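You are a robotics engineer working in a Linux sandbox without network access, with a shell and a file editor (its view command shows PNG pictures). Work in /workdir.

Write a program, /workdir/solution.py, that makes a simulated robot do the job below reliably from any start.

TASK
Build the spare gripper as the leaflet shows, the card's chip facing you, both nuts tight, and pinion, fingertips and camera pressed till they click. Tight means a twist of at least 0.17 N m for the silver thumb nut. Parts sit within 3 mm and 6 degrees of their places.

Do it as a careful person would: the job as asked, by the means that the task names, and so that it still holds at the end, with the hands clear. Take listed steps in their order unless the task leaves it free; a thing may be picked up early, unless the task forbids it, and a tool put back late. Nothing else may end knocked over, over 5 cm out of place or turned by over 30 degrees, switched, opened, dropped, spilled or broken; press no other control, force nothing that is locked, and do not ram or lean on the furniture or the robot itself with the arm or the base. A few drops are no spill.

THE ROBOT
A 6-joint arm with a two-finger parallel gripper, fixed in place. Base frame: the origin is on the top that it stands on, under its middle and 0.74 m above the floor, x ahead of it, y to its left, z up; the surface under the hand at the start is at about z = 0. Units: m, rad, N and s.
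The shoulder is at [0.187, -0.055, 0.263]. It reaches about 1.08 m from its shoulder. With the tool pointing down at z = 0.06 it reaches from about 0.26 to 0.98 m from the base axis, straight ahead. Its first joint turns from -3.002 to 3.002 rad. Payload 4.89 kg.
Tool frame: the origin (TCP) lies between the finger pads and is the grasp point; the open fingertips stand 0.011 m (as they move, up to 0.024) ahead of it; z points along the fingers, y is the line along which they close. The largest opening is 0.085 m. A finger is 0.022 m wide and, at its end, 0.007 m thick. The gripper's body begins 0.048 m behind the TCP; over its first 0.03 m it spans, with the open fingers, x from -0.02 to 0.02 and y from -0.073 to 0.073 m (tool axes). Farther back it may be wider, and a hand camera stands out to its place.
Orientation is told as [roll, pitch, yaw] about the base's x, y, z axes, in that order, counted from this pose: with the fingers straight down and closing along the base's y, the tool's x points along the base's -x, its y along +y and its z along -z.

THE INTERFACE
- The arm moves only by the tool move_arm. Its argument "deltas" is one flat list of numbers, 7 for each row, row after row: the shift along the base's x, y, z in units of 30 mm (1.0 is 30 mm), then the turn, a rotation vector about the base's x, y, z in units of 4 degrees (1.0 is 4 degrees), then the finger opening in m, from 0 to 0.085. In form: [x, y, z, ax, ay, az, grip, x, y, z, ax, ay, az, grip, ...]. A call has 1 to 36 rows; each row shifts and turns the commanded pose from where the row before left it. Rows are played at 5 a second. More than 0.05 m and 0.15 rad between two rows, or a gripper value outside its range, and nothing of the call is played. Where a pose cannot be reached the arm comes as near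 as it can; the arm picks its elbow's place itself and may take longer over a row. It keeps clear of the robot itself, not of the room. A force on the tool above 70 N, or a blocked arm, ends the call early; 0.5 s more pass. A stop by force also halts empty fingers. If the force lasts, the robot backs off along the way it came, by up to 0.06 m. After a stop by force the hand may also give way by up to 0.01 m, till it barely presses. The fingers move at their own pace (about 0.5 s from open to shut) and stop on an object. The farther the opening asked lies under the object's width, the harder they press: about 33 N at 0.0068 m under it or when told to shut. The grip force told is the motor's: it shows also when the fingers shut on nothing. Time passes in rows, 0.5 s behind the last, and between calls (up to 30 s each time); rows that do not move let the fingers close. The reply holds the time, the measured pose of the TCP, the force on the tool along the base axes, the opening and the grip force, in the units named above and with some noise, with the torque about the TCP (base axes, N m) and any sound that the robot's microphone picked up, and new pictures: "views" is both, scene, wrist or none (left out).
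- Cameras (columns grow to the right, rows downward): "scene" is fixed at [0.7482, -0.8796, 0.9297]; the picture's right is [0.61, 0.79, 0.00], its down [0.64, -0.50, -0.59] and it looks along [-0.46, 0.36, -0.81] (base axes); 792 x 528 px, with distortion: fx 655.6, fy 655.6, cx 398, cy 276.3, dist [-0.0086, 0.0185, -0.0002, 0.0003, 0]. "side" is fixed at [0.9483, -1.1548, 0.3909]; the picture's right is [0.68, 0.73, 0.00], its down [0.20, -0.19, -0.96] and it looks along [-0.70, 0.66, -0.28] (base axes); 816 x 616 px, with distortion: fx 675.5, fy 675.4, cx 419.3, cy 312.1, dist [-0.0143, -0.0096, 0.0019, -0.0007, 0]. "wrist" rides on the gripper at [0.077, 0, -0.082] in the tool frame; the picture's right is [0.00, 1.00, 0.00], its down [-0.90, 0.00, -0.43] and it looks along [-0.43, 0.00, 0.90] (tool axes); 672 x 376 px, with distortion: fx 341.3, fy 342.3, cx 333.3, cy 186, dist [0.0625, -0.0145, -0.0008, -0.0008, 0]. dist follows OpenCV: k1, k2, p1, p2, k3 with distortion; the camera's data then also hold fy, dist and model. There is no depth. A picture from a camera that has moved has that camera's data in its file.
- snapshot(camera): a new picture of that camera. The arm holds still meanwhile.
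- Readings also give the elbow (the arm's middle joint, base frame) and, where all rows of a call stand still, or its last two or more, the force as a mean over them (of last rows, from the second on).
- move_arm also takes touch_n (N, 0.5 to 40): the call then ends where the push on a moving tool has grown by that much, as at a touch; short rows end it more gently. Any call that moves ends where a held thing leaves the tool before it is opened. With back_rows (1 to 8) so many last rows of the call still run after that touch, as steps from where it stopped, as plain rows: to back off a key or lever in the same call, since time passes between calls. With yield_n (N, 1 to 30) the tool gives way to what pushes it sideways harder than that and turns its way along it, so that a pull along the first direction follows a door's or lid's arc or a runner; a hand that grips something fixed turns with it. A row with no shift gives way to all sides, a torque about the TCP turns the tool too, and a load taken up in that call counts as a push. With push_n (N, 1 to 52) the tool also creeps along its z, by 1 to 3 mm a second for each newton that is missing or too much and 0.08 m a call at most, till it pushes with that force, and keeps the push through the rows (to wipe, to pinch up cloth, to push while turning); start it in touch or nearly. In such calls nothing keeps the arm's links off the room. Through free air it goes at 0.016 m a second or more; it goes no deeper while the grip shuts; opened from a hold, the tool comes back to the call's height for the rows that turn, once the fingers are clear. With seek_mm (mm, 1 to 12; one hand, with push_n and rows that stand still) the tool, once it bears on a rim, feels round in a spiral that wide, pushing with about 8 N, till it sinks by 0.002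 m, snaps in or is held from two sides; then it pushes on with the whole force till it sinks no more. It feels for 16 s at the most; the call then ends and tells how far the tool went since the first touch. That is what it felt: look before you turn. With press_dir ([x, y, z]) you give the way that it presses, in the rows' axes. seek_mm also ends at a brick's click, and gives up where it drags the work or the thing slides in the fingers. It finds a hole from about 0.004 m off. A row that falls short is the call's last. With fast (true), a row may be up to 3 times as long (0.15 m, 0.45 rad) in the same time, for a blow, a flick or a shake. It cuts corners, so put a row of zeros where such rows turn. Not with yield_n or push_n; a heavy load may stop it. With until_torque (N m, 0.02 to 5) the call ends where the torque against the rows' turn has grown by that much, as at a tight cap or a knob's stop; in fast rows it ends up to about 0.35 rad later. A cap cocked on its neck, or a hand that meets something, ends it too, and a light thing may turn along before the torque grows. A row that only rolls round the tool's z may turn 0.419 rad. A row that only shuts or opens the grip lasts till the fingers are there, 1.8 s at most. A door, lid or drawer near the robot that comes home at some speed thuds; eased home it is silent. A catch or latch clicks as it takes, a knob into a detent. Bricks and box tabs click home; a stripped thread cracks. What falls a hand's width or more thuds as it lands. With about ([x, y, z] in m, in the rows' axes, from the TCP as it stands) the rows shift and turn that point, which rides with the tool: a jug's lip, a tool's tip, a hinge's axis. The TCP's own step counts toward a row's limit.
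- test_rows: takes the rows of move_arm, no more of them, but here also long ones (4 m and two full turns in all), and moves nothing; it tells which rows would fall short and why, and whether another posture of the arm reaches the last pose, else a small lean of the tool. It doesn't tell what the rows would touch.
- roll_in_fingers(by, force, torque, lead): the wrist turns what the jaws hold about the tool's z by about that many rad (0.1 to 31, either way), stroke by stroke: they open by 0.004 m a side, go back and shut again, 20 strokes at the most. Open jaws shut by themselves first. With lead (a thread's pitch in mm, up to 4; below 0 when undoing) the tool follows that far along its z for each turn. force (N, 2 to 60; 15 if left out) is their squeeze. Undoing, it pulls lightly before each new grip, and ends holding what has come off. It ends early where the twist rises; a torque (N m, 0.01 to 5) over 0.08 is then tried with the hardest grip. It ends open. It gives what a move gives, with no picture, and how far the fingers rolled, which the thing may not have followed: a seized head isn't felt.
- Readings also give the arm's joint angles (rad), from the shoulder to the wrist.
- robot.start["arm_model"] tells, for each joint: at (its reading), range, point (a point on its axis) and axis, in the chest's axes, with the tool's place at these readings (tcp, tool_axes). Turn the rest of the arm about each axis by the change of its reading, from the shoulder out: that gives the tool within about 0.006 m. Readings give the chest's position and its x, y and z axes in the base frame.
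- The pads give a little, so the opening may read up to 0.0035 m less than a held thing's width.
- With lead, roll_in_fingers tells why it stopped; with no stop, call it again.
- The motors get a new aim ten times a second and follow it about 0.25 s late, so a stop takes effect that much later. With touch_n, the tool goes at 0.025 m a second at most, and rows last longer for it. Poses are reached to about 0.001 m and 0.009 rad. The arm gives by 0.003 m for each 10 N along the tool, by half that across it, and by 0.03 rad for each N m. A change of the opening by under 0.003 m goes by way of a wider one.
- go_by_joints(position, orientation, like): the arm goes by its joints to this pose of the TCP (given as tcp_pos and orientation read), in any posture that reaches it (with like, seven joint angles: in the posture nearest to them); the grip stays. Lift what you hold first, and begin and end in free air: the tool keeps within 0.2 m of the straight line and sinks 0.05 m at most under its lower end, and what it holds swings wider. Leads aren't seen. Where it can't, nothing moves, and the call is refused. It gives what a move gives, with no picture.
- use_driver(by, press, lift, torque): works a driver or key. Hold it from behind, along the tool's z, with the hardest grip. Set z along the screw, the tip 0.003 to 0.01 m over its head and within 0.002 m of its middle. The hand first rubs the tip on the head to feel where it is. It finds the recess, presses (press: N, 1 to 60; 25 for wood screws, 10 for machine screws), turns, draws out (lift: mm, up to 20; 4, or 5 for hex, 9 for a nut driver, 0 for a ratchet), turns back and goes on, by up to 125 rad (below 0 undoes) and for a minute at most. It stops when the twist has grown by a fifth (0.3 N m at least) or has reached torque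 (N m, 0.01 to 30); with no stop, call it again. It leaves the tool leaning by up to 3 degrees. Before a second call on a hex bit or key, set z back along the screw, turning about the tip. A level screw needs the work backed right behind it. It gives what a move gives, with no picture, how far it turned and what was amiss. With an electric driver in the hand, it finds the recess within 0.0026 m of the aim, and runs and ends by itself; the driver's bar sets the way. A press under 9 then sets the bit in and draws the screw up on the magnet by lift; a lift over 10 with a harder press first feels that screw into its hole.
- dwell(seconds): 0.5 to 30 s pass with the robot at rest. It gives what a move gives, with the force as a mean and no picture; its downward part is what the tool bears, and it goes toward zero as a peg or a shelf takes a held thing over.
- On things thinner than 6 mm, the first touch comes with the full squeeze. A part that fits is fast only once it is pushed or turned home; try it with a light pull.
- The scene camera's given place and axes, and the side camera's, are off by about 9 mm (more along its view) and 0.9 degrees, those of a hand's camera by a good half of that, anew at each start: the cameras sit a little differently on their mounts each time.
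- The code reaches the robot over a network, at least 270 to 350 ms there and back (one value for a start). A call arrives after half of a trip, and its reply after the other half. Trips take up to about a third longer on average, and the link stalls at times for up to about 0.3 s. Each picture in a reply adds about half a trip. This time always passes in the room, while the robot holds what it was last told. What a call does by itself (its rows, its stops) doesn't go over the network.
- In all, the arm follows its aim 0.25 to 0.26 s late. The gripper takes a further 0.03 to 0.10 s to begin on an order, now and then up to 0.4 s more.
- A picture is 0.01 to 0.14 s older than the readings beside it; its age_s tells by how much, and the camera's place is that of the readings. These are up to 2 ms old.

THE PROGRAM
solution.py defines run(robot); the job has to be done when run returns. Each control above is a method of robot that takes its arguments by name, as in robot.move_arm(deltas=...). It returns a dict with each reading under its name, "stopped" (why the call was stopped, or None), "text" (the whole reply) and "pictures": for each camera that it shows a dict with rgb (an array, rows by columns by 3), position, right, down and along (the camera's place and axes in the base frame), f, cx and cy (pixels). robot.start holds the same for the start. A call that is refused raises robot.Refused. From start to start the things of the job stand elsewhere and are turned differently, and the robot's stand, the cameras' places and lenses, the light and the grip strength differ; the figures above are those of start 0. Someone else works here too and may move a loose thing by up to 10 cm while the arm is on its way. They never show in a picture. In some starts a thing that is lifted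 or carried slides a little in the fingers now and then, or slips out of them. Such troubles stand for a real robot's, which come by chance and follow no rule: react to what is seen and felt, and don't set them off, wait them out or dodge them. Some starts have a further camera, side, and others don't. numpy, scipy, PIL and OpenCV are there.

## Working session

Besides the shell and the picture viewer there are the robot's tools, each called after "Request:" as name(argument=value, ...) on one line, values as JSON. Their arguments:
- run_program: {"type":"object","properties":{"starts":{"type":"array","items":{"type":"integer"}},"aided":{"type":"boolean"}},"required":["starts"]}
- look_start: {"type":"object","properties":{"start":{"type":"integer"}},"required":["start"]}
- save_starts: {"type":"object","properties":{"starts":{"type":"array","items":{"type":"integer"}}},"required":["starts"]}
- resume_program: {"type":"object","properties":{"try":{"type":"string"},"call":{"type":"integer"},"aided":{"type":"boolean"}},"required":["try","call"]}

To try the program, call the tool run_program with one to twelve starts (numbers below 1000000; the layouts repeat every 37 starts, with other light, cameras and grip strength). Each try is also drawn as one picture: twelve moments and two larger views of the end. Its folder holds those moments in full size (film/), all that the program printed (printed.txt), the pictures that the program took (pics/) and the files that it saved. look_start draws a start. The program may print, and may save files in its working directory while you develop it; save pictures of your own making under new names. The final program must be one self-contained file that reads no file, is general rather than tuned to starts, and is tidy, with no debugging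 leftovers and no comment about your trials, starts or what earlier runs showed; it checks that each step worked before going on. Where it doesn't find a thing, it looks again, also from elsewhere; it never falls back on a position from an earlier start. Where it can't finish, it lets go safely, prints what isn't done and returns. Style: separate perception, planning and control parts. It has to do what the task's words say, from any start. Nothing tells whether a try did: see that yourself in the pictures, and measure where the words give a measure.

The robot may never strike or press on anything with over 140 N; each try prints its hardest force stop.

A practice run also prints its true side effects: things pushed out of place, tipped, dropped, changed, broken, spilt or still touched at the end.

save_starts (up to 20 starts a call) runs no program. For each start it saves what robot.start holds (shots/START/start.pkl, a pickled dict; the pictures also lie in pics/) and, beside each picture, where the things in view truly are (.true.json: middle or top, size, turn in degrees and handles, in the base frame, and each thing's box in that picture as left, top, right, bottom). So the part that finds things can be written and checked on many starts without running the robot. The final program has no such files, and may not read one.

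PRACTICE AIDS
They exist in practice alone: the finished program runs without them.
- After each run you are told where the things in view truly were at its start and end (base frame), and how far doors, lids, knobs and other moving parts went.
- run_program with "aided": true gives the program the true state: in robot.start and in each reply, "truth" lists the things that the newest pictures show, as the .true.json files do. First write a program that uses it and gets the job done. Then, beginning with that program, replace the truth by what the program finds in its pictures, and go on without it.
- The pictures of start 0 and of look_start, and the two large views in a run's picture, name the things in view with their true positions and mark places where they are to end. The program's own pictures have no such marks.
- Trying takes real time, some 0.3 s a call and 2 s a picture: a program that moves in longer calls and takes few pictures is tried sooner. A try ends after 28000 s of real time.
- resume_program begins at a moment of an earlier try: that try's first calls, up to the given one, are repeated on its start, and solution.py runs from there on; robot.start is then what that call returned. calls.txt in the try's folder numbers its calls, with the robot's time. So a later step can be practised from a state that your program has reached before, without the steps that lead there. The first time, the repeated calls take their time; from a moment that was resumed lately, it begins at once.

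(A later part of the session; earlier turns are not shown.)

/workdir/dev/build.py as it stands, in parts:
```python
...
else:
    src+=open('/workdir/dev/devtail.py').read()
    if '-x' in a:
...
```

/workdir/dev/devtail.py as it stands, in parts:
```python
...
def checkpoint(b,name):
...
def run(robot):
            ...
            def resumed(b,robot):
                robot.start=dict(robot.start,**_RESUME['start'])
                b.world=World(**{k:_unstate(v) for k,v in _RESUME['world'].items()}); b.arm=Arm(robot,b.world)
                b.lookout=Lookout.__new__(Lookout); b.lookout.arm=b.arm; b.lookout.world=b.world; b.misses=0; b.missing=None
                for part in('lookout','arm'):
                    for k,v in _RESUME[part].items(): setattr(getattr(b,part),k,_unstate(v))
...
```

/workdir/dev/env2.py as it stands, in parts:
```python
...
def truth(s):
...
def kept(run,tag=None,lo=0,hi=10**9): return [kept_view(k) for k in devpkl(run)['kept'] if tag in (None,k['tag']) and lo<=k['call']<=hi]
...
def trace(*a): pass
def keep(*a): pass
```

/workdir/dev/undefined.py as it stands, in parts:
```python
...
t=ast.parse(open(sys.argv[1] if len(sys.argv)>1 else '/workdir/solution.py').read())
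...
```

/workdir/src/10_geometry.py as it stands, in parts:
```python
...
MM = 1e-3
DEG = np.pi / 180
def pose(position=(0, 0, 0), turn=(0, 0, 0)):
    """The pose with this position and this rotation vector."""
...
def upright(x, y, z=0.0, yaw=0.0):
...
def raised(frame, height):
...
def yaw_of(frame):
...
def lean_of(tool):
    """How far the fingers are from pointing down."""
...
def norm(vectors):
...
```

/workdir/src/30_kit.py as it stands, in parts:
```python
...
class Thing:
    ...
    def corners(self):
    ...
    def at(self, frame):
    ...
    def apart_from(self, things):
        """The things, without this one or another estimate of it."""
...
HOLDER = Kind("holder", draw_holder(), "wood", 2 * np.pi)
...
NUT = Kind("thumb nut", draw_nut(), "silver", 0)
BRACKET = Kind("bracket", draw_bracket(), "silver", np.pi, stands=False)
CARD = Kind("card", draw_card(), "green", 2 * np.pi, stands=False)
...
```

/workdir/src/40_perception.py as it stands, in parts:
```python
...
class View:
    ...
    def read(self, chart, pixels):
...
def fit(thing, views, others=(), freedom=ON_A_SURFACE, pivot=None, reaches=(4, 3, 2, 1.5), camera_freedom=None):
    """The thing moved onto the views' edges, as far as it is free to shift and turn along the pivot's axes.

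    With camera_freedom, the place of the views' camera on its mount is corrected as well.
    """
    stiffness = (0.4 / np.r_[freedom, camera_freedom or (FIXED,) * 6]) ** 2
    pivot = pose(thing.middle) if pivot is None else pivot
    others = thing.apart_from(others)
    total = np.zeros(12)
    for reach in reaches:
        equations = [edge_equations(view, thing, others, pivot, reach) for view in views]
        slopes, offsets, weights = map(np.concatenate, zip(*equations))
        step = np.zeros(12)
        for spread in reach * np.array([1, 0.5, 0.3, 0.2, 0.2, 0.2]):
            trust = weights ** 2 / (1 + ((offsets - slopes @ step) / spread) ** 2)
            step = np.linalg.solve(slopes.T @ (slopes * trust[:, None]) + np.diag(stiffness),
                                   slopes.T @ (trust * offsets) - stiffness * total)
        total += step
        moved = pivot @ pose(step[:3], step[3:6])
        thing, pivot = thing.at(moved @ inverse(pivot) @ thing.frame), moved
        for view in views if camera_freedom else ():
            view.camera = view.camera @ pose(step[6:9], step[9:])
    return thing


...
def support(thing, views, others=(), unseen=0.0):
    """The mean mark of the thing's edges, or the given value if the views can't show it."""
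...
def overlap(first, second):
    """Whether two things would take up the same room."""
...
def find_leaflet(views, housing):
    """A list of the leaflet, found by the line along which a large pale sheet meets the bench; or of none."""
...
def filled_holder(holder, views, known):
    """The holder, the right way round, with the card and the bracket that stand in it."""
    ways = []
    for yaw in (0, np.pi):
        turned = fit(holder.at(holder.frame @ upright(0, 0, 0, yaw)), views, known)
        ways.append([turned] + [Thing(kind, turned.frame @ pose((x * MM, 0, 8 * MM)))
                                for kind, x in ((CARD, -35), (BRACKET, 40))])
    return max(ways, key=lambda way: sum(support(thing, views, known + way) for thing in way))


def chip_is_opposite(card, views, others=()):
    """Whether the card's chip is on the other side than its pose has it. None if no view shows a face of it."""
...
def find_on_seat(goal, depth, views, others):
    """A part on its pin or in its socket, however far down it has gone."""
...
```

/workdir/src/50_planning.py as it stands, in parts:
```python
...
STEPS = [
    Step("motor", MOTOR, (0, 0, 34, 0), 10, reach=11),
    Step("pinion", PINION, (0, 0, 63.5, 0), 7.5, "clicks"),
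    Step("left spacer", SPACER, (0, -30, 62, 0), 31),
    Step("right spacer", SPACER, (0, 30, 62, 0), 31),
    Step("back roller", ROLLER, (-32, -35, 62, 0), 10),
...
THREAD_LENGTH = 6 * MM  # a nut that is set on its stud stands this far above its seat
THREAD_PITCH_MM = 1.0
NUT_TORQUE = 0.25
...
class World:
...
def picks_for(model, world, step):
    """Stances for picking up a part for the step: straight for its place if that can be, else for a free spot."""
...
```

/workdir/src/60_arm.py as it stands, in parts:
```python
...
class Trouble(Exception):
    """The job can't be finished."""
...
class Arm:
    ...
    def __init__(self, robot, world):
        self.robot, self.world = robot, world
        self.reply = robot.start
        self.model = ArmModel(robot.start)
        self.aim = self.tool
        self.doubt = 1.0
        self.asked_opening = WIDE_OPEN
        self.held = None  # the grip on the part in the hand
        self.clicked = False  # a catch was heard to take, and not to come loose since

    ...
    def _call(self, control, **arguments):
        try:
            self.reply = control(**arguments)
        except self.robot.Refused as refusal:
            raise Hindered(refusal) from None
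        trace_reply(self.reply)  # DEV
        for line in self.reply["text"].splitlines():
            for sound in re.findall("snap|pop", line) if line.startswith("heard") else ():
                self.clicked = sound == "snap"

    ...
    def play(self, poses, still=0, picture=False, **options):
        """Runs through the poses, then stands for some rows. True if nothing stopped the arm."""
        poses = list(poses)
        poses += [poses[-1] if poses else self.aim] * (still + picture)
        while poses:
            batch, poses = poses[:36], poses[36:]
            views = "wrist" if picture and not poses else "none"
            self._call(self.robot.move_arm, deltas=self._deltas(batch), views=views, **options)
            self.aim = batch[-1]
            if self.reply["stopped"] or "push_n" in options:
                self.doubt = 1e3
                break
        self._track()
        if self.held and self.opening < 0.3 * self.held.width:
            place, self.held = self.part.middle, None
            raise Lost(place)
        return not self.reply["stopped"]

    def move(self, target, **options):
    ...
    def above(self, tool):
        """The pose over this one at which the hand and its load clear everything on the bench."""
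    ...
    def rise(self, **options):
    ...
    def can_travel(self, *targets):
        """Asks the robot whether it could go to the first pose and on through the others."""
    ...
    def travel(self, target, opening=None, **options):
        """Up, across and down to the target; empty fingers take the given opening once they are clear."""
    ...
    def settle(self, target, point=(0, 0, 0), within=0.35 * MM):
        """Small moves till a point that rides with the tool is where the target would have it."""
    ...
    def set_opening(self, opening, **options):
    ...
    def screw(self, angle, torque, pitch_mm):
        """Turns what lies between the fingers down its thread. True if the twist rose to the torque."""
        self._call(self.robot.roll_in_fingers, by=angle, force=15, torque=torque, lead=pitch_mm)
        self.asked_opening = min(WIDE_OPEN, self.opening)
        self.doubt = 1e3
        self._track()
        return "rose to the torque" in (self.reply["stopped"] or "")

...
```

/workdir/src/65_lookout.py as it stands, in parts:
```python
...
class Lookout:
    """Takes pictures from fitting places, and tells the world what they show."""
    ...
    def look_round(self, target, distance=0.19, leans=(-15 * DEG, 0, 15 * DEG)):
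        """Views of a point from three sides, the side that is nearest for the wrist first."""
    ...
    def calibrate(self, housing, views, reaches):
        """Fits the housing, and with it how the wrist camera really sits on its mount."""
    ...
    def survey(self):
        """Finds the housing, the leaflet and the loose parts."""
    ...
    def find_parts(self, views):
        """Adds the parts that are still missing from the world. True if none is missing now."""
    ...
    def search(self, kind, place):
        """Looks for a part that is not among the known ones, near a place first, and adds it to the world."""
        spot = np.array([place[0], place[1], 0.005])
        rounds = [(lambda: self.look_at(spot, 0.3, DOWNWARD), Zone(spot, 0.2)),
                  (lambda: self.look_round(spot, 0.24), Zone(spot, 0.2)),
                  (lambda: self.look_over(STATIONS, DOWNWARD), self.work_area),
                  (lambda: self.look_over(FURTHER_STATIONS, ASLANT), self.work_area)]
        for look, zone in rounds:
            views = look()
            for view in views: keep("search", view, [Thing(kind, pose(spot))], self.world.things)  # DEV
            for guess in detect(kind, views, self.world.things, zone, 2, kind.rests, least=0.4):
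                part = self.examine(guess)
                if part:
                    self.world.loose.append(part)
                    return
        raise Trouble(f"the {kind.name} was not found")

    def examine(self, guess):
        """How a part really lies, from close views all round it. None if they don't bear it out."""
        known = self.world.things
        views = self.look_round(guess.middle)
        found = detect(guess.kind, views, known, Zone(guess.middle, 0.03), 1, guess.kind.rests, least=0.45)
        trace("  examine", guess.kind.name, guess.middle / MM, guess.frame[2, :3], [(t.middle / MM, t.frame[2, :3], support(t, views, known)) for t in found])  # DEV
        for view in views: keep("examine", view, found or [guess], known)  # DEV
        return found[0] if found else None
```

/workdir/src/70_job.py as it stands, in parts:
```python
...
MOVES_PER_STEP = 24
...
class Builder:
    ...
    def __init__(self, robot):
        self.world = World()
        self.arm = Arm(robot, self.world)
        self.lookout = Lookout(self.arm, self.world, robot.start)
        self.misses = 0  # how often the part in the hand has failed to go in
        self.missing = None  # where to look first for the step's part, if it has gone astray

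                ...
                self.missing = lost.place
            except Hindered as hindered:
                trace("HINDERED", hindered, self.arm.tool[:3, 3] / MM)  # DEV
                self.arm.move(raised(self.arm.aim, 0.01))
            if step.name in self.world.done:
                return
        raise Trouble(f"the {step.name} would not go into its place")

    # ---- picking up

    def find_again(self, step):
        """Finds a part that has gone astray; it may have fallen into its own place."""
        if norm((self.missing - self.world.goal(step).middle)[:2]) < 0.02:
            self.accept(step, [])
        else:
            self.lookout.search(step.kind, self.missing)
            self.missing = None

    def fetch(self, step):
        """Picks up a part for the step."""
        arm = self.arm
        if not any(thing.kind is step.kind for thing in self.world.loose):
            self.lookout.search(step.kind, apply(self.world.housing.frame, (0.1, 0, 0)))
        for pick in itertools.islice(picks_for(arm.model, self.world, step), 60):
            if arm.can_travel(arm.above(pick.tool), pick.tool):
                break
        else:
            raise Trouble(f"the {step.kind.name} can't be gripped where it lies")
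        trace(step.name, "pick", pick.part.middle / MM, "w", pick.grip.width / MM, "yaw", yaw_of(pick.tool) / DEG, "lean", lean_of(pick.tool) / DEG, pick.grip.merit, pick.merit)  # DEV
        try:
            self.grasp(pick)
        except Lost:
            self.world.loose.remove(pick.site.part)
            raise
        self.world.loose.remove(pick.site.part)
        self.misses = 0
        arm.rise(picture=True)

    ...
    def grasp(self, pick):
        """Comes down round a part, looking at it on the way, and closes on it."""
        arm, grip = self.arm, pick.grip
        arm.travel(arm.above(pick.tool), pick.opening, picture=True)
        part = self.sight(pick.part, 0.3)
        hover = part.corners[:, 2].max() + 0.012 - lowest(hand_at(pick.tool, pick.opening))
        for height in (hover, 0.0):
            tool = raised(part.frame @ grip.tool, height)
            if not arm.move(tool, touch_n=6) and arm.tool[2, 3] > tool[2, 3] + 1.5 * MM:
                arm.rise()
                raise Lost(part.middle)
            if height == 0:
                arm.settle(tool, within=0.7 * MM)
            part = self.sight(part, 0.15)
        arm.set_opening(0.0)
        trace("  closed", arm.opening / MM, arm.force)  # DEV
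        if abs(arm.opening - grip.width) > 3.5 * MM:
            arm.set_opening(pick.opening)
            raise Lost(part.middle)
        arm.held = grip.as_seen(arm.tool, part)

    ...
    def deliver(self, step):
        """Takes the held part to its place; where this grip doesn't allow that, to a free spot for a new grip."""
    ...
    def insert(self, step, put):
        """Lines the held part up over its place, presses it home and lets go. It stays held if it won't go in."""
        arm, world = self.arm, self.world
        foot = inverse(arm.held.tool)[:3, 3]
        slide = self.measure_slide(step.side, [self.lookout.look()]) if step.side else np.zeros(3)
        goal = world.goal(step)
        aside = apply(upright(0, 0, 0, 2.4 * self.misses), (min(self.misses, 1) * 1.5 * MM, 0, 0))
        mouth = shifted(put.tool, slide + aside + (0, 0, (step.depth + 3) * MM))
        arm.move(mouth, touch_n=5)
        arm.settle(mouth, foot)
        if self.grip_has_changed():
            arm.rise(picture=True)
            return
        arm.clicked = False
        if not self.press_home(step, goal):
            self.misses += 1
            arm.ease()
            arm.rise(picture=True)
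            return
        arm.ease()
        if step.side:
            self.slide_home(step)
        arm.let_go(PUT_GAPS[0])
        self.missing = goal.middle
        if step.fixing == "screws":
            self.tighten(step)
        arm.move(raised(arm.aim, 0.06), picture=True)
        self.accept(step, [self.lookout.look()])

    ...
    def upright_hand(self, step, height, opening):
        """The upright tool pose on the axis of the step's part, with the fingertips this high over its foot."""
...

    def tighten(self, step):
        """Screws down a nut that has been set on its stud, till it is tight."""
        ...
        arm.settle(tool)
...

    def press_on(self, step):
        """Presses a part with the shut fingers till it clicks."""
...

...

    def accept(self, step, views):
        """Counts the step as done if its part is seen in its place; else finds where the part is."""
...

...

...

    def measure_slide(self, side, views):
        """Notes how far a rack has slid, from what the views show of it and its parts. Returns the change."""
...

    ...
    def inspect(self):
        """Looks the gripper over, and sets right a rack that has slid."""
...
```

```bash
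cd /workdir && python3 - <<'E'
p='/workdir/src/60_arm.py'; s=open(p).read()
s=s.replace('''        if self.held and self.opening < 0.3 * self.held.width:''','''        if self.held and (self.opening < 0.3 * self.held.width or "left the tool" in (self.reply["stopped"] or "")):''')
s=s.replace('''        self.clicked = False  # a catch was heard to take, and not to come loose since''','''        self.fastened = False  # a nut was felt to get tight, or a catch heard to take and not to come loose''')
s=s.replace("self.clicked = sound","self.fastened = sound")
s=s.replace('''        """Turns what lies between the fingers down its thread. True if the twist rose to the torque."""''','''        """Turns what lies between the fingers along its thread, at most till the twist rises to the torque."""''')
s=s.replace('''        return "rose to the torque" in (self.reply["stopped"] or "")''','''        self.fastened = angle > 0 and "rose to the torque" in (self.reply["stopped"] or "")''')
open(p,'w').write(s)

p='/workdir/src/70_job.py'; s=open(p).read()
s=s.replace("clicked","fastened")
a=s.index('        self.misses = 0  # how'); b=s.index('    # ---- picking up')
s=s[:a]+'''        self.fumbles = 0  # how often, in this step, the fingers have failed to get round a part
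        self.misses = 0  # how often the part in the hand has failed to go in
        self.missing = None  # where to look first for the step's part, if it has gone astray

    def build(self):
        self.lookout.survey()
        for step in STEPS:
            self.mount(step)
        self.inspect()

    def mount(self, step):
        if step.name in self.world.done: return  # DEV
        checkpoint(self, step.name)  # DEV
        self.arm.fastened, self.fumbles, hindrances = False, 0, 0
        for _ in range(MOVES_PER_STEP):
            try:
                if self.arm.held:
                    self.deliver(step)
                elif self.missing is not None:
                    self.find_again(step)
                else:
                    self.fetch(step)
            except Lost as lost:
                trace("LOST", lost.place / MM)  # DEV
                self.missing = lost.place
            except Hindered as hindered:
                trace("HINDERED", hindered, self.arm.tool[:3, 3] / MM)  # DEV
                self.fumbles, hindrances = self.fumbles + 1, hindrances + 1
                if hindrances > 3:
                    raise
            if step.name in self.world.done:
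                return
        raise Trouble(f"the {step.name} would not go into its place")

'''+s[b:]
s=s.replace('''            self.accept(step, [])
''','''            self.accept(step, self.views_of(step))
''')
s=s.replace('''        for pick in itertools.islice(picks_for(arm.model, self.world, step), 60):
            if arm.can_travel(arm.above(pick.tool), pick.tool):
                break
        else:
            raise Trouble(f"the {step.kind.name} can't be gripped where it lies")
''','''        picks = (pick for pick in itertools.islice(picks_for(arm.model, self.world, step), 60)
                 if arm.can_travel(arm.above(pick.tool), pick.tool))
        picks = list(itertools.islice(picks, 1 + self.fumbles))
        if not picks:
            raise Trouble(f"the {step.kind.name} can't be gripped where it lies")
        pick = picks[-1]
''')
s=s.replace('''            if not arm.move(tool, touch_n=6) and arm.tool[2, 3] > tool[2, 3] + 1.5 * MM:
                arm.rise()
''','''            if not arm.move(tool, touch_n=6, picture=height > 0) and arm.tool[2, 3] > tool[2, 3] + 1.5 * MM:
                self.fumbles += 1
                arm.rise()
''')
s=s.replace('''            arm.set_opening(pick.opening)
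            raise Lost''','''            self.fumbles += 1
            arm.set_opening(pick.opening)
            raise Lost''')
s=s.replace('''        if step.fixing == "screws":
            self.tighten(step)
''','''        if step.fixing == "screws":
            self.tighten(step, THREAD_LENGTH)
''')
a=s.index('    def tighten'); b=s.index('    def press_on')
s=s[:a]+'''    def tighten(self, step, height):
        """Screws down a nut that stands so high over its seat, till it is tight."""
        arm, width = self.arm, np.ptp(NUT.shape.corners[:, 0])
        seated = self.upright_hand(step, 8 * MM, width)
        tool = raised(seated, height)
        if lean_of(arm.aim) > 3 * DEG or norm(arm.aim[:3, 3] - tool[:3, 3]) > 0.012:
            arm.travel(raised(tool, 0.025), width + 10 * MM)
        arm.move(tool, touch_n=6)
        arm.settle(tool)
        for _ in range(8):
            arm.screw(25, NUT_TORQUE, THREAD_PITCH_MM)
            height = arm.tool[2, 3] - seated[2, 3]
            trace("  screw", (arm.tool - seated)[:3, 3] / MM, arm.force, arm.reply["stopped"])  # DEV
            if arm.fastened and height > 3 * MM:
                arm.screw(-np.pi, NUT_TORQUE, -THREAD_PITCH_MM)
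            elif arm.fastened or height < -3 * MM:
                break
        arm.move(raised(arm.aim, 0.06), picture=True)

'''+s[b:]
s=s.replace('''            self.tighten(step, THREAD_LENGTH)
        arm.move(raised(arm.aim, 0.06), picture=True)
''','''            self.tighten(step, THREAD_LENGTH)
        else:
            arm.move(raised(arm.aim, 0.06), picture=True)
''')
a=s.index('    def accept'); b=s.index('    def measure_slide')
s=s[:a]+'''    def views_of(self, step):
        return self.lookout.look_round(self.world.goal(step).middle, leans=(0, 15 * DEG))

    def accept(self, step, views):
        """Counts the step as done if its part is seen in its place; else fastens it, or finds where it is."""
        world = self.world
        goal, things = world.goal(step), world.things
        part = find_on_seat(goal, step.depth * MM, views, things)
        mark, height = support(part, views, things), part.frame[2, 3] - goal.frame[2, 3]
        trace("  placed", (part.frame - goal.frame)[:3, 3] / MM, mark, len(views), self.arm.fastened)  # DEV
        for view in views: keep("placed", view, [part], things)  # DEV
        if len(views) == 1 and (mark < 0.45 or height > 2 * MM):
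            return
        if mark < 0.35:
            self.lookout.search(step.kind, goal.middle)
        elif step.fixing == "clicks" and not self.arm.fastened and height < 5 * MM:
            return self.press_on(step)
        elif step.fixing == "screws" and not self.arm.fastened and height < THREAD_LENGTH + 2 * MM:
            return self.tighten(step, height)
        elif step.kind is CARD and chip_is_opposite(part, views, things):
            world.loose.append(part.at(part.frame @ upright(0, 0, 0, np.pi)))
        elif height > 2.5 * MM:
            world.loose.append(part)
        else:
            world.done.append(step.name)
        self.missing = None

'''+s[b:]
s=s.replace('''        arm.rise()

    # ---- checking''','''        arm.rise()
        if not arm.fastened:
            raise Trouble(f"the {step.name} does not click")

    # ---- checking''')
open(p,'w').write(s)

p='/workdir/src/65_lookout.py'; s=open(p).read()
s=s.replace('''        spot = np.array([place[0], place[1], 0.005])
        rounds''','''        if kind in SLOTS and self.find_in_holder(kind):
            return
        spot = np.array([place[0], place[1], 0.005])
        rounds''')
s=s.replace('''    def examine(self, guess):''','''    def find_in_holder(self, kind):
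        """Adds the card or the bracket to the world if it stands in the holder, which may have been moved."""
        world = self.world
        holder = next((thing for thing in world.loose if thing.kind is HOLDER), None)
        place = (holder or world.housing).middle
        views = self.look_round(place + (0, 0, 0.02)) if holder else []
        if holder is None or support(fit(holder, views, world.things), views, world.things) < 0.4:
            inmates = [thing for thing in world.loose if holder and thing.kind in SLOTS and overlap(thing, holder)]
            world.loose = [thing for thing in world.loose if thing is not holder and thing not in inmates]
            self.search(HOLDER, place)
            holder = world.loose[-1]
            world.loose += [in_slot(holder, inmate.kind) for inmate in inmates]
            views = self.look_round(holder.middle + (0, 0, 0.02))
        part = fit(in_slot(holder, kind), views, world.things)
        trace("  in holder", kind.name, support(part, views, world.things))  # DEV
        for view in views: keep("holder", view, [part], world.things)  # DEV
        if support(part, views, world.things) < 0.35:
            return False
        world.loose.append(part)
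        return True

    def examine(self, guess):''')
open(p,'w').write(s)

p='/workdir/src/40_perception.py'; s=open(p).read()
s=s.replace('''        ways.append([turned] + [Thing(kind, turned.frame @ pose((x * MM, 0, 8 * MM)))
                                for kind, x in ((CARD, -35), (BRACKET, 40))])
''','''        ways.append([turned] + [in_slot(turned, kind) for kind in SLOTS])
''')
s=s.replace('''    pivot = pose(thing.middle) if pivot is None else pivot
    others = thing.apart_from(others)
    total = np.zeros(12)
    for reach in reaches:''','''    pivot = pose(thing.middle) if pivot is None else pivot
    others = thing.apart_from(others)
    total = np.zeros(12)
    for reach in reaches if views else ():''')
open(p,'w').write(s)
p='/workdir/src/30_kit.py'; s=open(p).read()
s=s.rstrip('\n')+'''
SLOTS = {CARD: (-35, 0, 8), BRACKET: (40, 0, 8)}  # where they stand in the holder


def in_slot(holder, kind):
    return Thing(kind, holder.frame @ pose(np.array(SLOTS[kind]) * MM))


'''
open(p,'w').write(s)
p='/workdir/dev/devtail.py'; s=open(p).read()
s=s.replace("b.misses=0;","b.misses=b.fumbles=0;"); open(p,'w').write(s)
E
python3 dev/build.py dev && python3 dev/undefined.py
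cat > tmp/a.py <<'E'
exec(open('dev/env2.py').read())
for run in ('013_start0','015_start5','015_start9','015_start10'):
    hv=kept(run,'housing'); sv=kept(run,'survey'); t0=time.time()
    L=Lookout.__new__(Lookout); w=L.world=World(hv[0].things[0])
    w.scenery=find_leaflet(sv[:1],w.housing); l0=w.scenery
    w.housing=L.calibrate(w.housing,hv+sv,(6,4,3,2,1.5,1.5))
    w.scenery=find_leaflet(sv,w.housing); ok=L.find_parts(sv)
    print(run,ok,len(w.loose),[(l.frame[:2,3]*1000,round(yaw_of(l.frame)/DEG)) for l in l0+w.scenery],round(time.time()-t0),' '.join(f"{t.kind.name[:4]}{support(t,sv,w.things):.2f}" for t in w.loose))
    tr=truth(int(run.split('start')[1]))
    print('  err',[(t.kind.name[:4],round(min([norm((t.middle-u.middle)[:2]) for u in w.loose if u.kind is t.kind]+[1])*1000,1)) for t in tr if min([norm((t.middle-u.middle)[:2]) for u in w.loose if u.kind is t.kind]+[1])>0.0015], chip_is_opposite([t for t in w.loose if t.kind is CARD][0],sv,w.things))
E
export OMP_NUM_THREADS=1 OPENBLAS_NUM_THREADS=1; timeout 550 python3 tmp/a.py
```

```text
undefined []
unused ['ANYHOW', '_SHOW', '__getattr__', '_b64']
013_start0 True 21 [(array([  68.5, -521.5]), 7), (array([  67.3, -518.7]), 7)] 38 cove0.87 hold0.77 card0.47 brac0.71 fing0.86 fing0.83 moto0.76 pini0.77 spac0.94 spac0.93 end 0.96 end 0.94 came0.75 fing0.93 fing0.78 rack0.84 rack0.83 thum0.81 thum0.74 roll0.83 roll0.76
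  err [] None
015_start5 True 21 [(array([  74.9, -595.8]), -14), (array([  73.8, -594.8]), -14)] 35 cove0.93 hold0.77 card0.33 brac0.29 fing0.81 fing0.81 moto0.83 pini0.69 spac0.94 spac0.94 end 0.96 end 0.95 came0.71 fing0.84 fing0.80 rack0.83 rack0.80 thum0.82 thum0.77 roll0.83 roll0.82
  err [('brac', np.float64(3.3)), ('pini', np.float64(1.6))] None
015_start9 True 21 [(array([-115.6, -695.6]), 8), (array([ 104.9, -510.9]), 8)] 36 cove0.88 hold0.78 card0.31 brac0.77 fing0.81 fing0.78 moto0.81 pini0.77 spac0.95 spac0.95 end 0.95 end 0.93 came0.72 fing0.83 fing0.81 rack0.83 rack0.81 thum0.82 thum0.80 roll0.84 roll0.79
  err [('card', np.float64(2.0))] None
015_start10 True 21 [(array([  64. , -608.7]), -12), (array([  63.5, -605.9]), -11)] 37 cove0.91 hold0.78 card0.41 brac0.74 fing0.84 fing0.80 moto0.73 pini0.68 spac0.94 spac0.93 end 0.93 end 0.91 came0.69 fing0.88 fing0.83 rack0.83 rack0.72 thum0.84 thum0.76 roll0.76 roll0.69
  err [('roll', np.float64(1.9))] None
```

```bash
cd /workdir && ls && wc -l src/*.py
```

```text
dev
pics
runs
shots
solution.py
src
start0
tmp
   97 src/10_geometry.py
  146 src/20_shape.py
  184 src/30_kit.py
  443 src/40_perception.py
  477 src/50_planning.py
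  184 src/60_arm.py
  155 src/65_lookout.py
  359 src/70_job.py
 2045 total
```

```bash
cd /workdir && cat src/10_geometry.py src/20_shape.py src/30_kit.py
```

```text
"""Builds the spare gripper as its leaflet shows.

The file has five parts: geometry, the shapes of the kit, perception, planning and control.
Lengths are in metres and angles in radians, except in the drawings of the shapes (millimetres).
A pose is a 4 x 4 matrix.
"""
import heapq
import itertools
import re
from dataclasses import dataclass, field, replace
from functools import cached_property, lru_cache, partial

import cv2
import numpy as np
from scipy.spatial import ConvexHull
from scipy.spatial.transform import Rotation

# ======================================================================================
# Geometry
# ======================================================================================

MM = 1e-3
DEG = np.pi / 180


def pose(position=(0, 0, 0), turn=(0, 0, 0)):
    """The pose with this position and this rotation vector."""
    result = np.eye(4)
    result[:3, :3] = cv2.Rodrigues(np.array(turn, float))[0]
    result[:3, 3] = position
    return result


def upright(x, y, z=0.0, yaw=0.0):
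    return pose((x, y, z), (0, 0, yaw))


def inverse(frame):
    result = np.eye(4)
    result[:3, :3] = frame[:3, :3].T
    result[:3, 3] = -frame[:3, :3].T @ frame[:3, 3]
    return result


def apply(frame, points):
    return np.asarray(points, float) @ frame[:3, :3].T + frame[:3, 3]


def shifted(frame, shift):
    result = frame.copy()
    result[:3, 3] += shift
    return result


def raised(frame, height):
    return shifted(frame, (0, 0, height))


def turn_between(start, end):
    """The rotation vector, in the outer axes, that takes one pose's axes to another's."""
    return Rotation.from_matrix(end[:3, :3] @ start[:3, :3].T).as_rotvec()


def yaw_of(frame):
    return float(np.arctan2(-frame[0, 1], frame[1, 1]))


def slant_of(frame):
    """How far a thing's z is from pointing up."""
    return float(np.arccos(np.clip(frame[2, 2], -1, 1)))


def lean_of(tool):
    """How far the fingers are from pointing down."""
    return np.pi - slant_of(tool)


def wrap(angle, period=2 * np.pi):
    return (angle + period / 2) % period - period / 2


def norm(vectors):
    return np.sqrt(np.einsum("...k,...k", vectors, vectors))


def unit(vectors):
    return vectors / np.maximum(norm(vectors)[..., None], 1e-12)


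FINGERS_DOWN = pose(turn=(0, np.pi, 0))


def tool_pose(position, yaw=0.0, pitch=0.0):
    """Fingers down, closing along the base's y at yaw 0; pitch leans them about that line."""
    return upright(*position, yaw) @ pose(turn=(0, pitch, 0)) @ FINGERS_DOWN


# ======================================================================================
# Shapes: unions of convex solids, with the edges that a camera can see of them
# ======================================================================================

@dataclass
class Solid:
    corners: np.ndarray
    colour: str
    edges: list = field(default_factory=list)
    cylinder: tuple = None

    def planes(self):
        return np.unique(np.round(ConvexHull(self.corners).equations, 7), axis=0)


def loft(lower, upper, colour):
    """The solid between two polygons whose corners correspond."""
    lower, upper = np.array(lower, float) * MM, np.array(upper, float) * MM
    edges = []
    for i in range(len(lower)):
        edges += [(lower[i - 1], lower[i]), (upper[i - 1], upper[i]), (lower[i], upper[i])]
    return Solid(np.vstack([lower, upper]), colour, edges)


def rectangle(x, y, length, width, z):
    return [(x + a * length / 2, y + b * width / 2, z) for a, b in ((-1, -1), (1, -1), (1, 1), (-1, 1))]


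def box(x, y, length, width, bottom, top, colour):
    return loft(rectangle(x, y, length, width, bottom), rectangle(x, y, length, width, top), colour)


def circle(x, y, diameter, z, sides=16):
    angles = (np.arange(sides) + 0.5) * 2 * np.pi / sides
    return np.c_[x + diameter / 2 * np.cos(angles), y + diameter / 2 * np.sin(angles), np.full(sides, z)]


def cylinder(x, y, diameter, bottom, top, colour):
    corners = np.vstack([circle(x, y, diameter, bottom), circle(x, y, diameter, top)])
    return Solid(corners * MM, colour, cylinder=tuple(np.array([x, y, diameter / 2, bottom, top]) * MM))


class Shape:
    """Solids, and outlines on their faces (the rims of holes), sampled for matching with pictures."""

    def __init__(self, solids, outlines=(), spacing=1.5):
        self.solids = solids
        self.spacing = spacing * MM
        self.corners = np.vstack([solid.corners for solid in solids])
        self.low, self.high = self.corners.min(0), self.corners.max(0)
        self.middle = (self.low + self.high) / 2
        self.radius = norm(self.corners - self.middle).max()
        self._stack_planes()
        self._sample_edges([np.array(outline, float) * MM for outline in outlines])

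    def _stack_planes(self):
        planes = [solid.planes() for solid in self.solids]
        self.planes = np.zeros((len(planes), max(map(len, planes)), 4), np.float32)
        self.planes[:, :, 3] = -1
        for i, rows in enumerate(planes):
            self.planes[i, :len(rows)] = rows

    def _steps(self, length, least=1):
        count = max(least, int(length / self.spacing))
        return (np.arange(count) + 0.5) / count

    def _line(self, start, end):
        along = self._steps(norm(end - start))[:, None]
        return np.c_[start + along * (end - start), np.tile(unit(end - start), (len(along), 1))]

    def _ring(self, x, y, radius, z):
        angles = self._steps(2 * np.pi * radius, 12) * 2 * np.pi
        cos, sin, zero = np.cos(angles), np.sin(angles), 0 * angles
        return np.c_[x + radius * cos, y + radius * sin, z + zero, -sin, cos, zero]

    def _sample_edges(self, outlines):
        samples = [self._line(outline[i - 1], outline[i]) for outline in outlines for i in range(len(outline))]
        flanks = []
        for solid in self.solids:
            for start, end in solid.edges:
                line = self._line(start, end)
                samples.append(line[self._is_crease(line[:, :3], line[:, 3:])])
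            if solid.cylinder:
                x, y, radius, bottom, top = solid.cylinder
                samples += [self._ring(x, y, radius, z) for z in (bottom, top)]
                heights = bottom + self._steps(top - bottom) * (top - bottom)
                flanks += [(x, y, z, side * radius) for z in heights for side in (-1, 1)]
        self.edge_points, self.edge_tangents = np.hsplit(np.vstack(samples), 2)
        self.flanks = np.array(flanks).reshape(-1, 4)
        self.surface_points = np.vstack([self.corners, self.edge_points, self.flanks[::4, :3]])

    @cached_property
    def centre(self):
        """Its centre of mass."""
        volumes = [ConvexHull(solid.corners).volume for solid in self.solids]
        return np.average([solid.corners.mean(0) for solid in self.solids], axis=0, weights=volumes)

    def steady_faces(self, jolt=9 * DEG):
        """The planes of its hull on which it stays lying, even when it is tipped by the jolt."""
        planes = ConvexHull(self.corners).equations
        normals, offsets = planes[:, :3], planes[:, 3]
        depths = -(normals @ self.centre + offsets)[:, None]
        sines = np.sqrt(np.maximum(0, 1 - (normals @ normals.T) ** 2))
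        overhangs = (self.centre + depths * normals) @ normals.T + offsets + np.tan(jolt) * depths * sines
        return planes[overhangs.max(1) < 1e-6]

    def _heights(self, points):
        """The height of each point over each face of each solid."""
        normals = self.planes[:, :, :3].reshape(-1, 3)
        heights = points.astype(np.float32) @ normals.T
        return heights.reshape((len(points),) + self.planes.shape[:2]) + self.planes[:, :, 3]

    def distance(self, points):
        """How far, at least, each point lies outside the shape (below zero: inside)."""
        return self._heights(points).max(2).min(1)

    def _is_crease(self, points, tangents):
        """False where an edge is buried or runs flush between two solids."""
        first = unit(np.cross(tangents, (0.31, 0.52, 0.8)))
        second = np.cross(tangents, first)
        angles = (np.arange(36) * np.pi / 18)[:, None, None]
        probes = points + 0.2 * MM * (np.cos(angles) * first + np.sin(angles) * second)
        inside = (self.distance(probes.reshape(-1, 3)) < 0).reshape(36, -1).sum(0)
        return (abs(inside - 18) > 1) & (inside < 35)

    def hides(self, points, eye, margin=-0.15 * MM):
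        """Which of the points the shape, grown by the margin, hides from the eye (all in its frame)."""
        start = self._heights(points) - np.float32(margin)
        rate = self._heights(eye[None]) - np.float32(margin) - start
        crossing = -start / np.where(abs(rate) < 1e-9, np.float32(1e-9), rate)
        enter = np.where(rate <= -1e-9, crossing, 0).max(2)
        leave = np.where(rate > -1e-9, crossing, 1).min(2)
        return (np.maximum(enter, 0) < np.minimum(leave, 1)).any(1)

    def edges(self, eye):
        """Points and tangents of all edges, with the cylinders' flanks as the eye sees them."""
        centres, radii = self.flanks[:, :3], self.flanks[:, 3:]
        toward = (eye - centres) * (1, 1, 0)
        reach = np.maximum(norm(toward)[:, None], abs(radii) + 1e-6)
        toward = toward / reach
        across = np.cross((0, 0, 1), toward)
        flanks = centres + radii ** 2 / reach * toward + radii * np.sqrt(1 - (radii / reach) ** 2) * across
        upward = np.tile((0.0, 0.0, 1.0), (len(flanks), 1))
        return np.vstack([self.edge_points, flanks]), np.vstack([self.edge_tangents, upward])


# ======================================================================================
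# The kit: each thing stands on z = 0 of its own frame, as it does on the bench
# ======================================================================================

@dataclass(eq=False)
class Kind:
    name: str
    shape: Shape
    colour: str
    period: float  # the turn about its z after which it is the same again; 0 for a round thing
    reversible: bool = False  # the same when upside down
    stands: bool = True  # steady when set upright on the bench

    @cached_property
    def rests(self):
        """The ways in which it can lie on a level plane through the origin; the first is upright."""
        downs = [(0, 0, -1), (1, 0, 0)]
        downs += [(0, 1, 0)] if self.period > 0 else []
        downs += [(-1, 0, 0), (0, -1, 0)] if self.period > np.pi else []
        downs += [] if self.reversible else [(0, 0, 1)]
        faces = self.shape.steady_faces()
        found = [np.eye(4)]
        for down in downs[1:]:
            face = faces[np.argmax(faces[:, :3] @ down)]
            if face[:3] @ down > 0.8:
                turn = Rotation.align_vectors([(0, 0, -1)], [face[:3]])[0]
                found.append(pose((0, 0, -face[3]), turn.as_rotvec()))
        return found


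@dataclass(eq=False)
class Thing:
    kind: Kind
    frame: np.ndarray

    @property
    def middle(self):
        return apply(self.frame, self.kind.shape.middle)

    @property
    def corners(self):
        return apply(self.frame, self.kind.shape.corners)

    def at(self, frame):
        return Thing(self.kind, frame)

    def distance(self, points):
        return self.kind.shape.distance(apply(inverse(self.frame), points))

    def apart_from(self, things):
        """The things, without this one or another estimate of it."""
        return [other for other in things if other.kind is not self.kind or norm(other.middle - self.middle) > 7 * MM]


def draw_housing():
    """x points to the front, y along the racks."""
    solids = [box(0, 0, 97.1, 138.4, 0, 7.3, "silver"), box(3, 0, 130, 47.8, 26.6, 33.2, "dark"),
              cylinder(0, 0, 33, 33.2, 43.3, "dark"), box(56.2, 0, 18.4, 30.5, 33.2, 51.5, "dark"),
              box(-54, 0, 10, 44.9, 33.2, 48.45, "dark")]
    for side in (-1, 1):
        solids += [box(0, side * 59.05, 55.6, 73.5, 26.1, 61.5, "dark"),
                   box(side * 30.9, side * 35, 21.8, 21.6, 46.3, 61.5, "dark"),
                   box(0, side * 44, 24.7, 7.2, 61.5, 65.3, "dark"),
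                   cylinder(0, side * 30, 5.5, 61.5, 92.75, "silver"),
                   cylinder(0, side * 87, 4.6, 61.5, 72, "silver"),
                   cylinder(side * 32, side * 35, 4.6, 61.5, 72, "silver")]
        for end in (-1, 1):
            solids += [cylinder(end * 40.3, side * 59.9, 9.3, 7.3, 11.9, "silver"),
                       box(end * 25.9, side * 64.05, 3.8, 27.5, 61.5, 65.4, "dark")]
    mouths = [circle(0, 0, 26.1, 43.3, 32), rectangle(56.2, 0, 9.5, 20.75, 51.5), rectangle(-54, 0, 2.5, 36.9, 48.45)]
    return Shape(solids, mouths, spacing=2.5)


def draw_sleeve(diameter, height, bore, colour):
    return Shape([cylinder(0, 0, diameter, 0, height, colour)], [circle(0, 0, bore, z) for z in (0, height)], 1.0)


def draw_motor():
    return Shape([cylinder(0, 0, 24.6, 0, 15.5, "silver"), cylinder(0, 0, 24.6, 15.5, 27.5, "brass"),
                  cylinder(0, 0, 3.8, 27.5, 36.3, "silver")])


def draw_rack():
    return Shape([box(-57, -0.2, 19.85, 34.4, 0, 14.6, "white"), box(9.9, -12.6, 113.9, 9.65, 0, 9.6, "white"),
                  box(-56.9, 5.5, 11.6, 11.3, 14.6, 30.6, "white")])


def draw_cover():
    holes = [circle(x, 0, 7.2, z) for x in (-30, 30) for z in (0, 7.7)]
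    return Shape([box(0, 0, 91.7, 55.7, 0, 7.7, "teal")], holes, spacing=2.0)


def draw_nut():
    return Shape([cylinder(0, 0, 13.6, 0, 6.6, "silver"), cylinder(0, 0, 23.9, 6.6, 16.8, "silver")],
                 [circle(0, 0, 9.65, 16.8), circle(0, 0, 7.2, 0)], spacing=1.2)


def draw_bracket():
    return Shape([box(0, 0, 19.7, 7.8, 0, 59.2, "silver"), box(0, 0, 27.5, 17, 59.2, 63.4, "silver"),
                  box(0, 0, 15.4, 7.8, 63.4, 72.6, "silver")])


def draw_card():
    """The chip is on the side of -y."""
    return Shape([box(0, 0, 35.8, 1.6, 0, 45.7, "green"), box(0, -1.5, 14, 1.4, 16.4, 30.2, "dark")])


def draw_finger():
    """It leans toward +x."""
    profile = [(-15, 17), (5, 17), (14.85, 46.2), (14.85, 59.35), (-1.1, 59.35)]
    arm = loft(*([(x, y, z) for x, z in profile] for y in (-9.75, 9.75)), "orange")
    return Shape([box(-5, 0, 19.9, 19.5, 0, 17, "orange"), arm, box(6.95, 0, 7.6, 13.4, 59.35, 72.6, "orange")],
                 [rectangle(-5, 0, 12.6, 12.6, 0)])


def draw_fingertip():
    return Shape([box(0, 0, 15.7, 21.9, 0, 23.15, "dark")], [rectangle(0, 0, 8.6, 14.6, 0)], spacing=1.2)


def draw_camera():
    lenses = [cylinder(x, 0, 12.3, 28.1, 29.6, "silver") for x in (-10, 10)]
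    return Shape([box(0, 0, 32.3, 23.1, 0, 9, "dark"), box(0, 0, 38.8, 23.1, 9, 28.1, "dark")] + lenses,
                 [rectangle(0, 0, 16.6, 8.6, 0)])


def draw_holder():
    return Shape([box(0, 0, 140, 50, 0, 7.7, "wood"), box(-35, 0, 48.5, 12.1, 7.7, 23.5, "wood"),
                  box(40, 0, 32, 20, 7.7, 23.5, "wood")], spacing=2.0)


def draw_leaflet():
    """It leans back from its lower edge, toward -x."""
    profile = [(0, 0), (-160, 250), (-162, 248.7), (-2.4, 0)]
    return Shape([loft(*([(x, y, z) for x, z in profile] for y in (-210, 210)), "white")], spacing=8.0)


def draw_palm():
    """The robot's own palm, camera and wrist flange, in the tool's frame."""
    return Shape([box(0, 0, 40, 60, -72, -62, "dark"), box(0, 0, 75, 85, -150, -72, "dark"),
                  box(62, 0, 66, 34, -130, -72, "dark"), box(-50, 0, 30, 40, -140, -95, "dark")], spacing=6.0)


@lru_cache(maxsize=None)
def jaws_at(opening_mm):
    """The robot's own fingers and their links, in the tool's frame."""
    pad, tip = opening_mm / 2, fingertip_lead(opening_mm * MM) / MM
    links = [((22, pad, pad + 7.5, tip), (22, pad, pad + 7.5, tip - 38)),
             ((15, pad + 6, pad + 13, tip - 4), (27, pad + 2, pad + 32, tip - 48)),
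             ((39, pad + 1, pad + 14, tip - 39), (39, 6, 20, -78)),
             ((27, pad + 18, pad + 32, tip - 48), (27, 50, 69, -62 - 0.3 * opening_mm))]
    solids = [loft(*(rectangle(0, side * (inner + outer) / 2, width, outer - inner, z)
                     for width, inner, outer, z in ends), "dark") for ends in links for side in (-1, 1)]
    return Kind("jaws", Shape(solids, spacing=3.0), "dark", np.pi)


def fingertip_lead(opening):
    """How far the fingertips stand ahead of the TCP: each finger swings on a link."""
    return float(np.sqrt(0.0575 ** 2 - (opening / 2 - 0.0057) ** 2) - 0.033)


PALM = Kind("palm", draw_palm(), "dark", 2 * np.pi)
LEAFLET = Kind("leaflet", draw_leaflet(), "white", 2 * np.pi)
HOUSING = Kind("housing", draw_housing(), "dark", 2 * np.pi)
HOLDER = Kind("holder", draw_holder(), "wood", 2 * np.pi)
MOTOR = Kind("motor", draw_motor(), "brass", 0)
PINION = Kind("pinion", draw_sleeve(23.5, 8.9, 4.35, "brass"), "brass", 0, reversible=True)
SPACER = Kind("spacer", draw_sleeve(13.7, 11.4, 6.75, "blue"), "blue", 0, reversible=True)
ROLLER = Kind("roller", draw_sleeve(15.6, 8.3, 6.07, "silver"), "silver", 0, reversible=True)
STOP = Kind("end stop", draw_sleeve(13.85, 13.2, 5.75, "red"), "red", 0, reversible=True)
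RACK = Kind("rack", draw_rack(), "white", 2 * np.pi)
COVER = Kind("cover", draw_cover(), "teal", np.pi, reversible=True)
NUT = Kind("thumb nut", draw_nut(), "silver", 0)
BRACKET = Kind("bracket", draw_bracket(), "silver", np.pi, stands=False)
CARD = Kind("card", draw_card(), "green", 2 * np.pi, stands=False)
FINGER = Kind("finger", draw_finger(), "orange", 2 * np.pi)
TIP = Kind("fingertip", draw_fingertip(), "dark", np.pi)
CAMERA = Kind("camera", draw_camera(), "dark", np.pi)
SLOTS = {CARD: (-35, 0, 8), BRACKET: (40, 0, 8)}  # where they stand in the holder


def in_slot(holder, kind):
    return Thing(kind, holder.frame @ pose(np.array(SLOTS[kind]) * MM))
```

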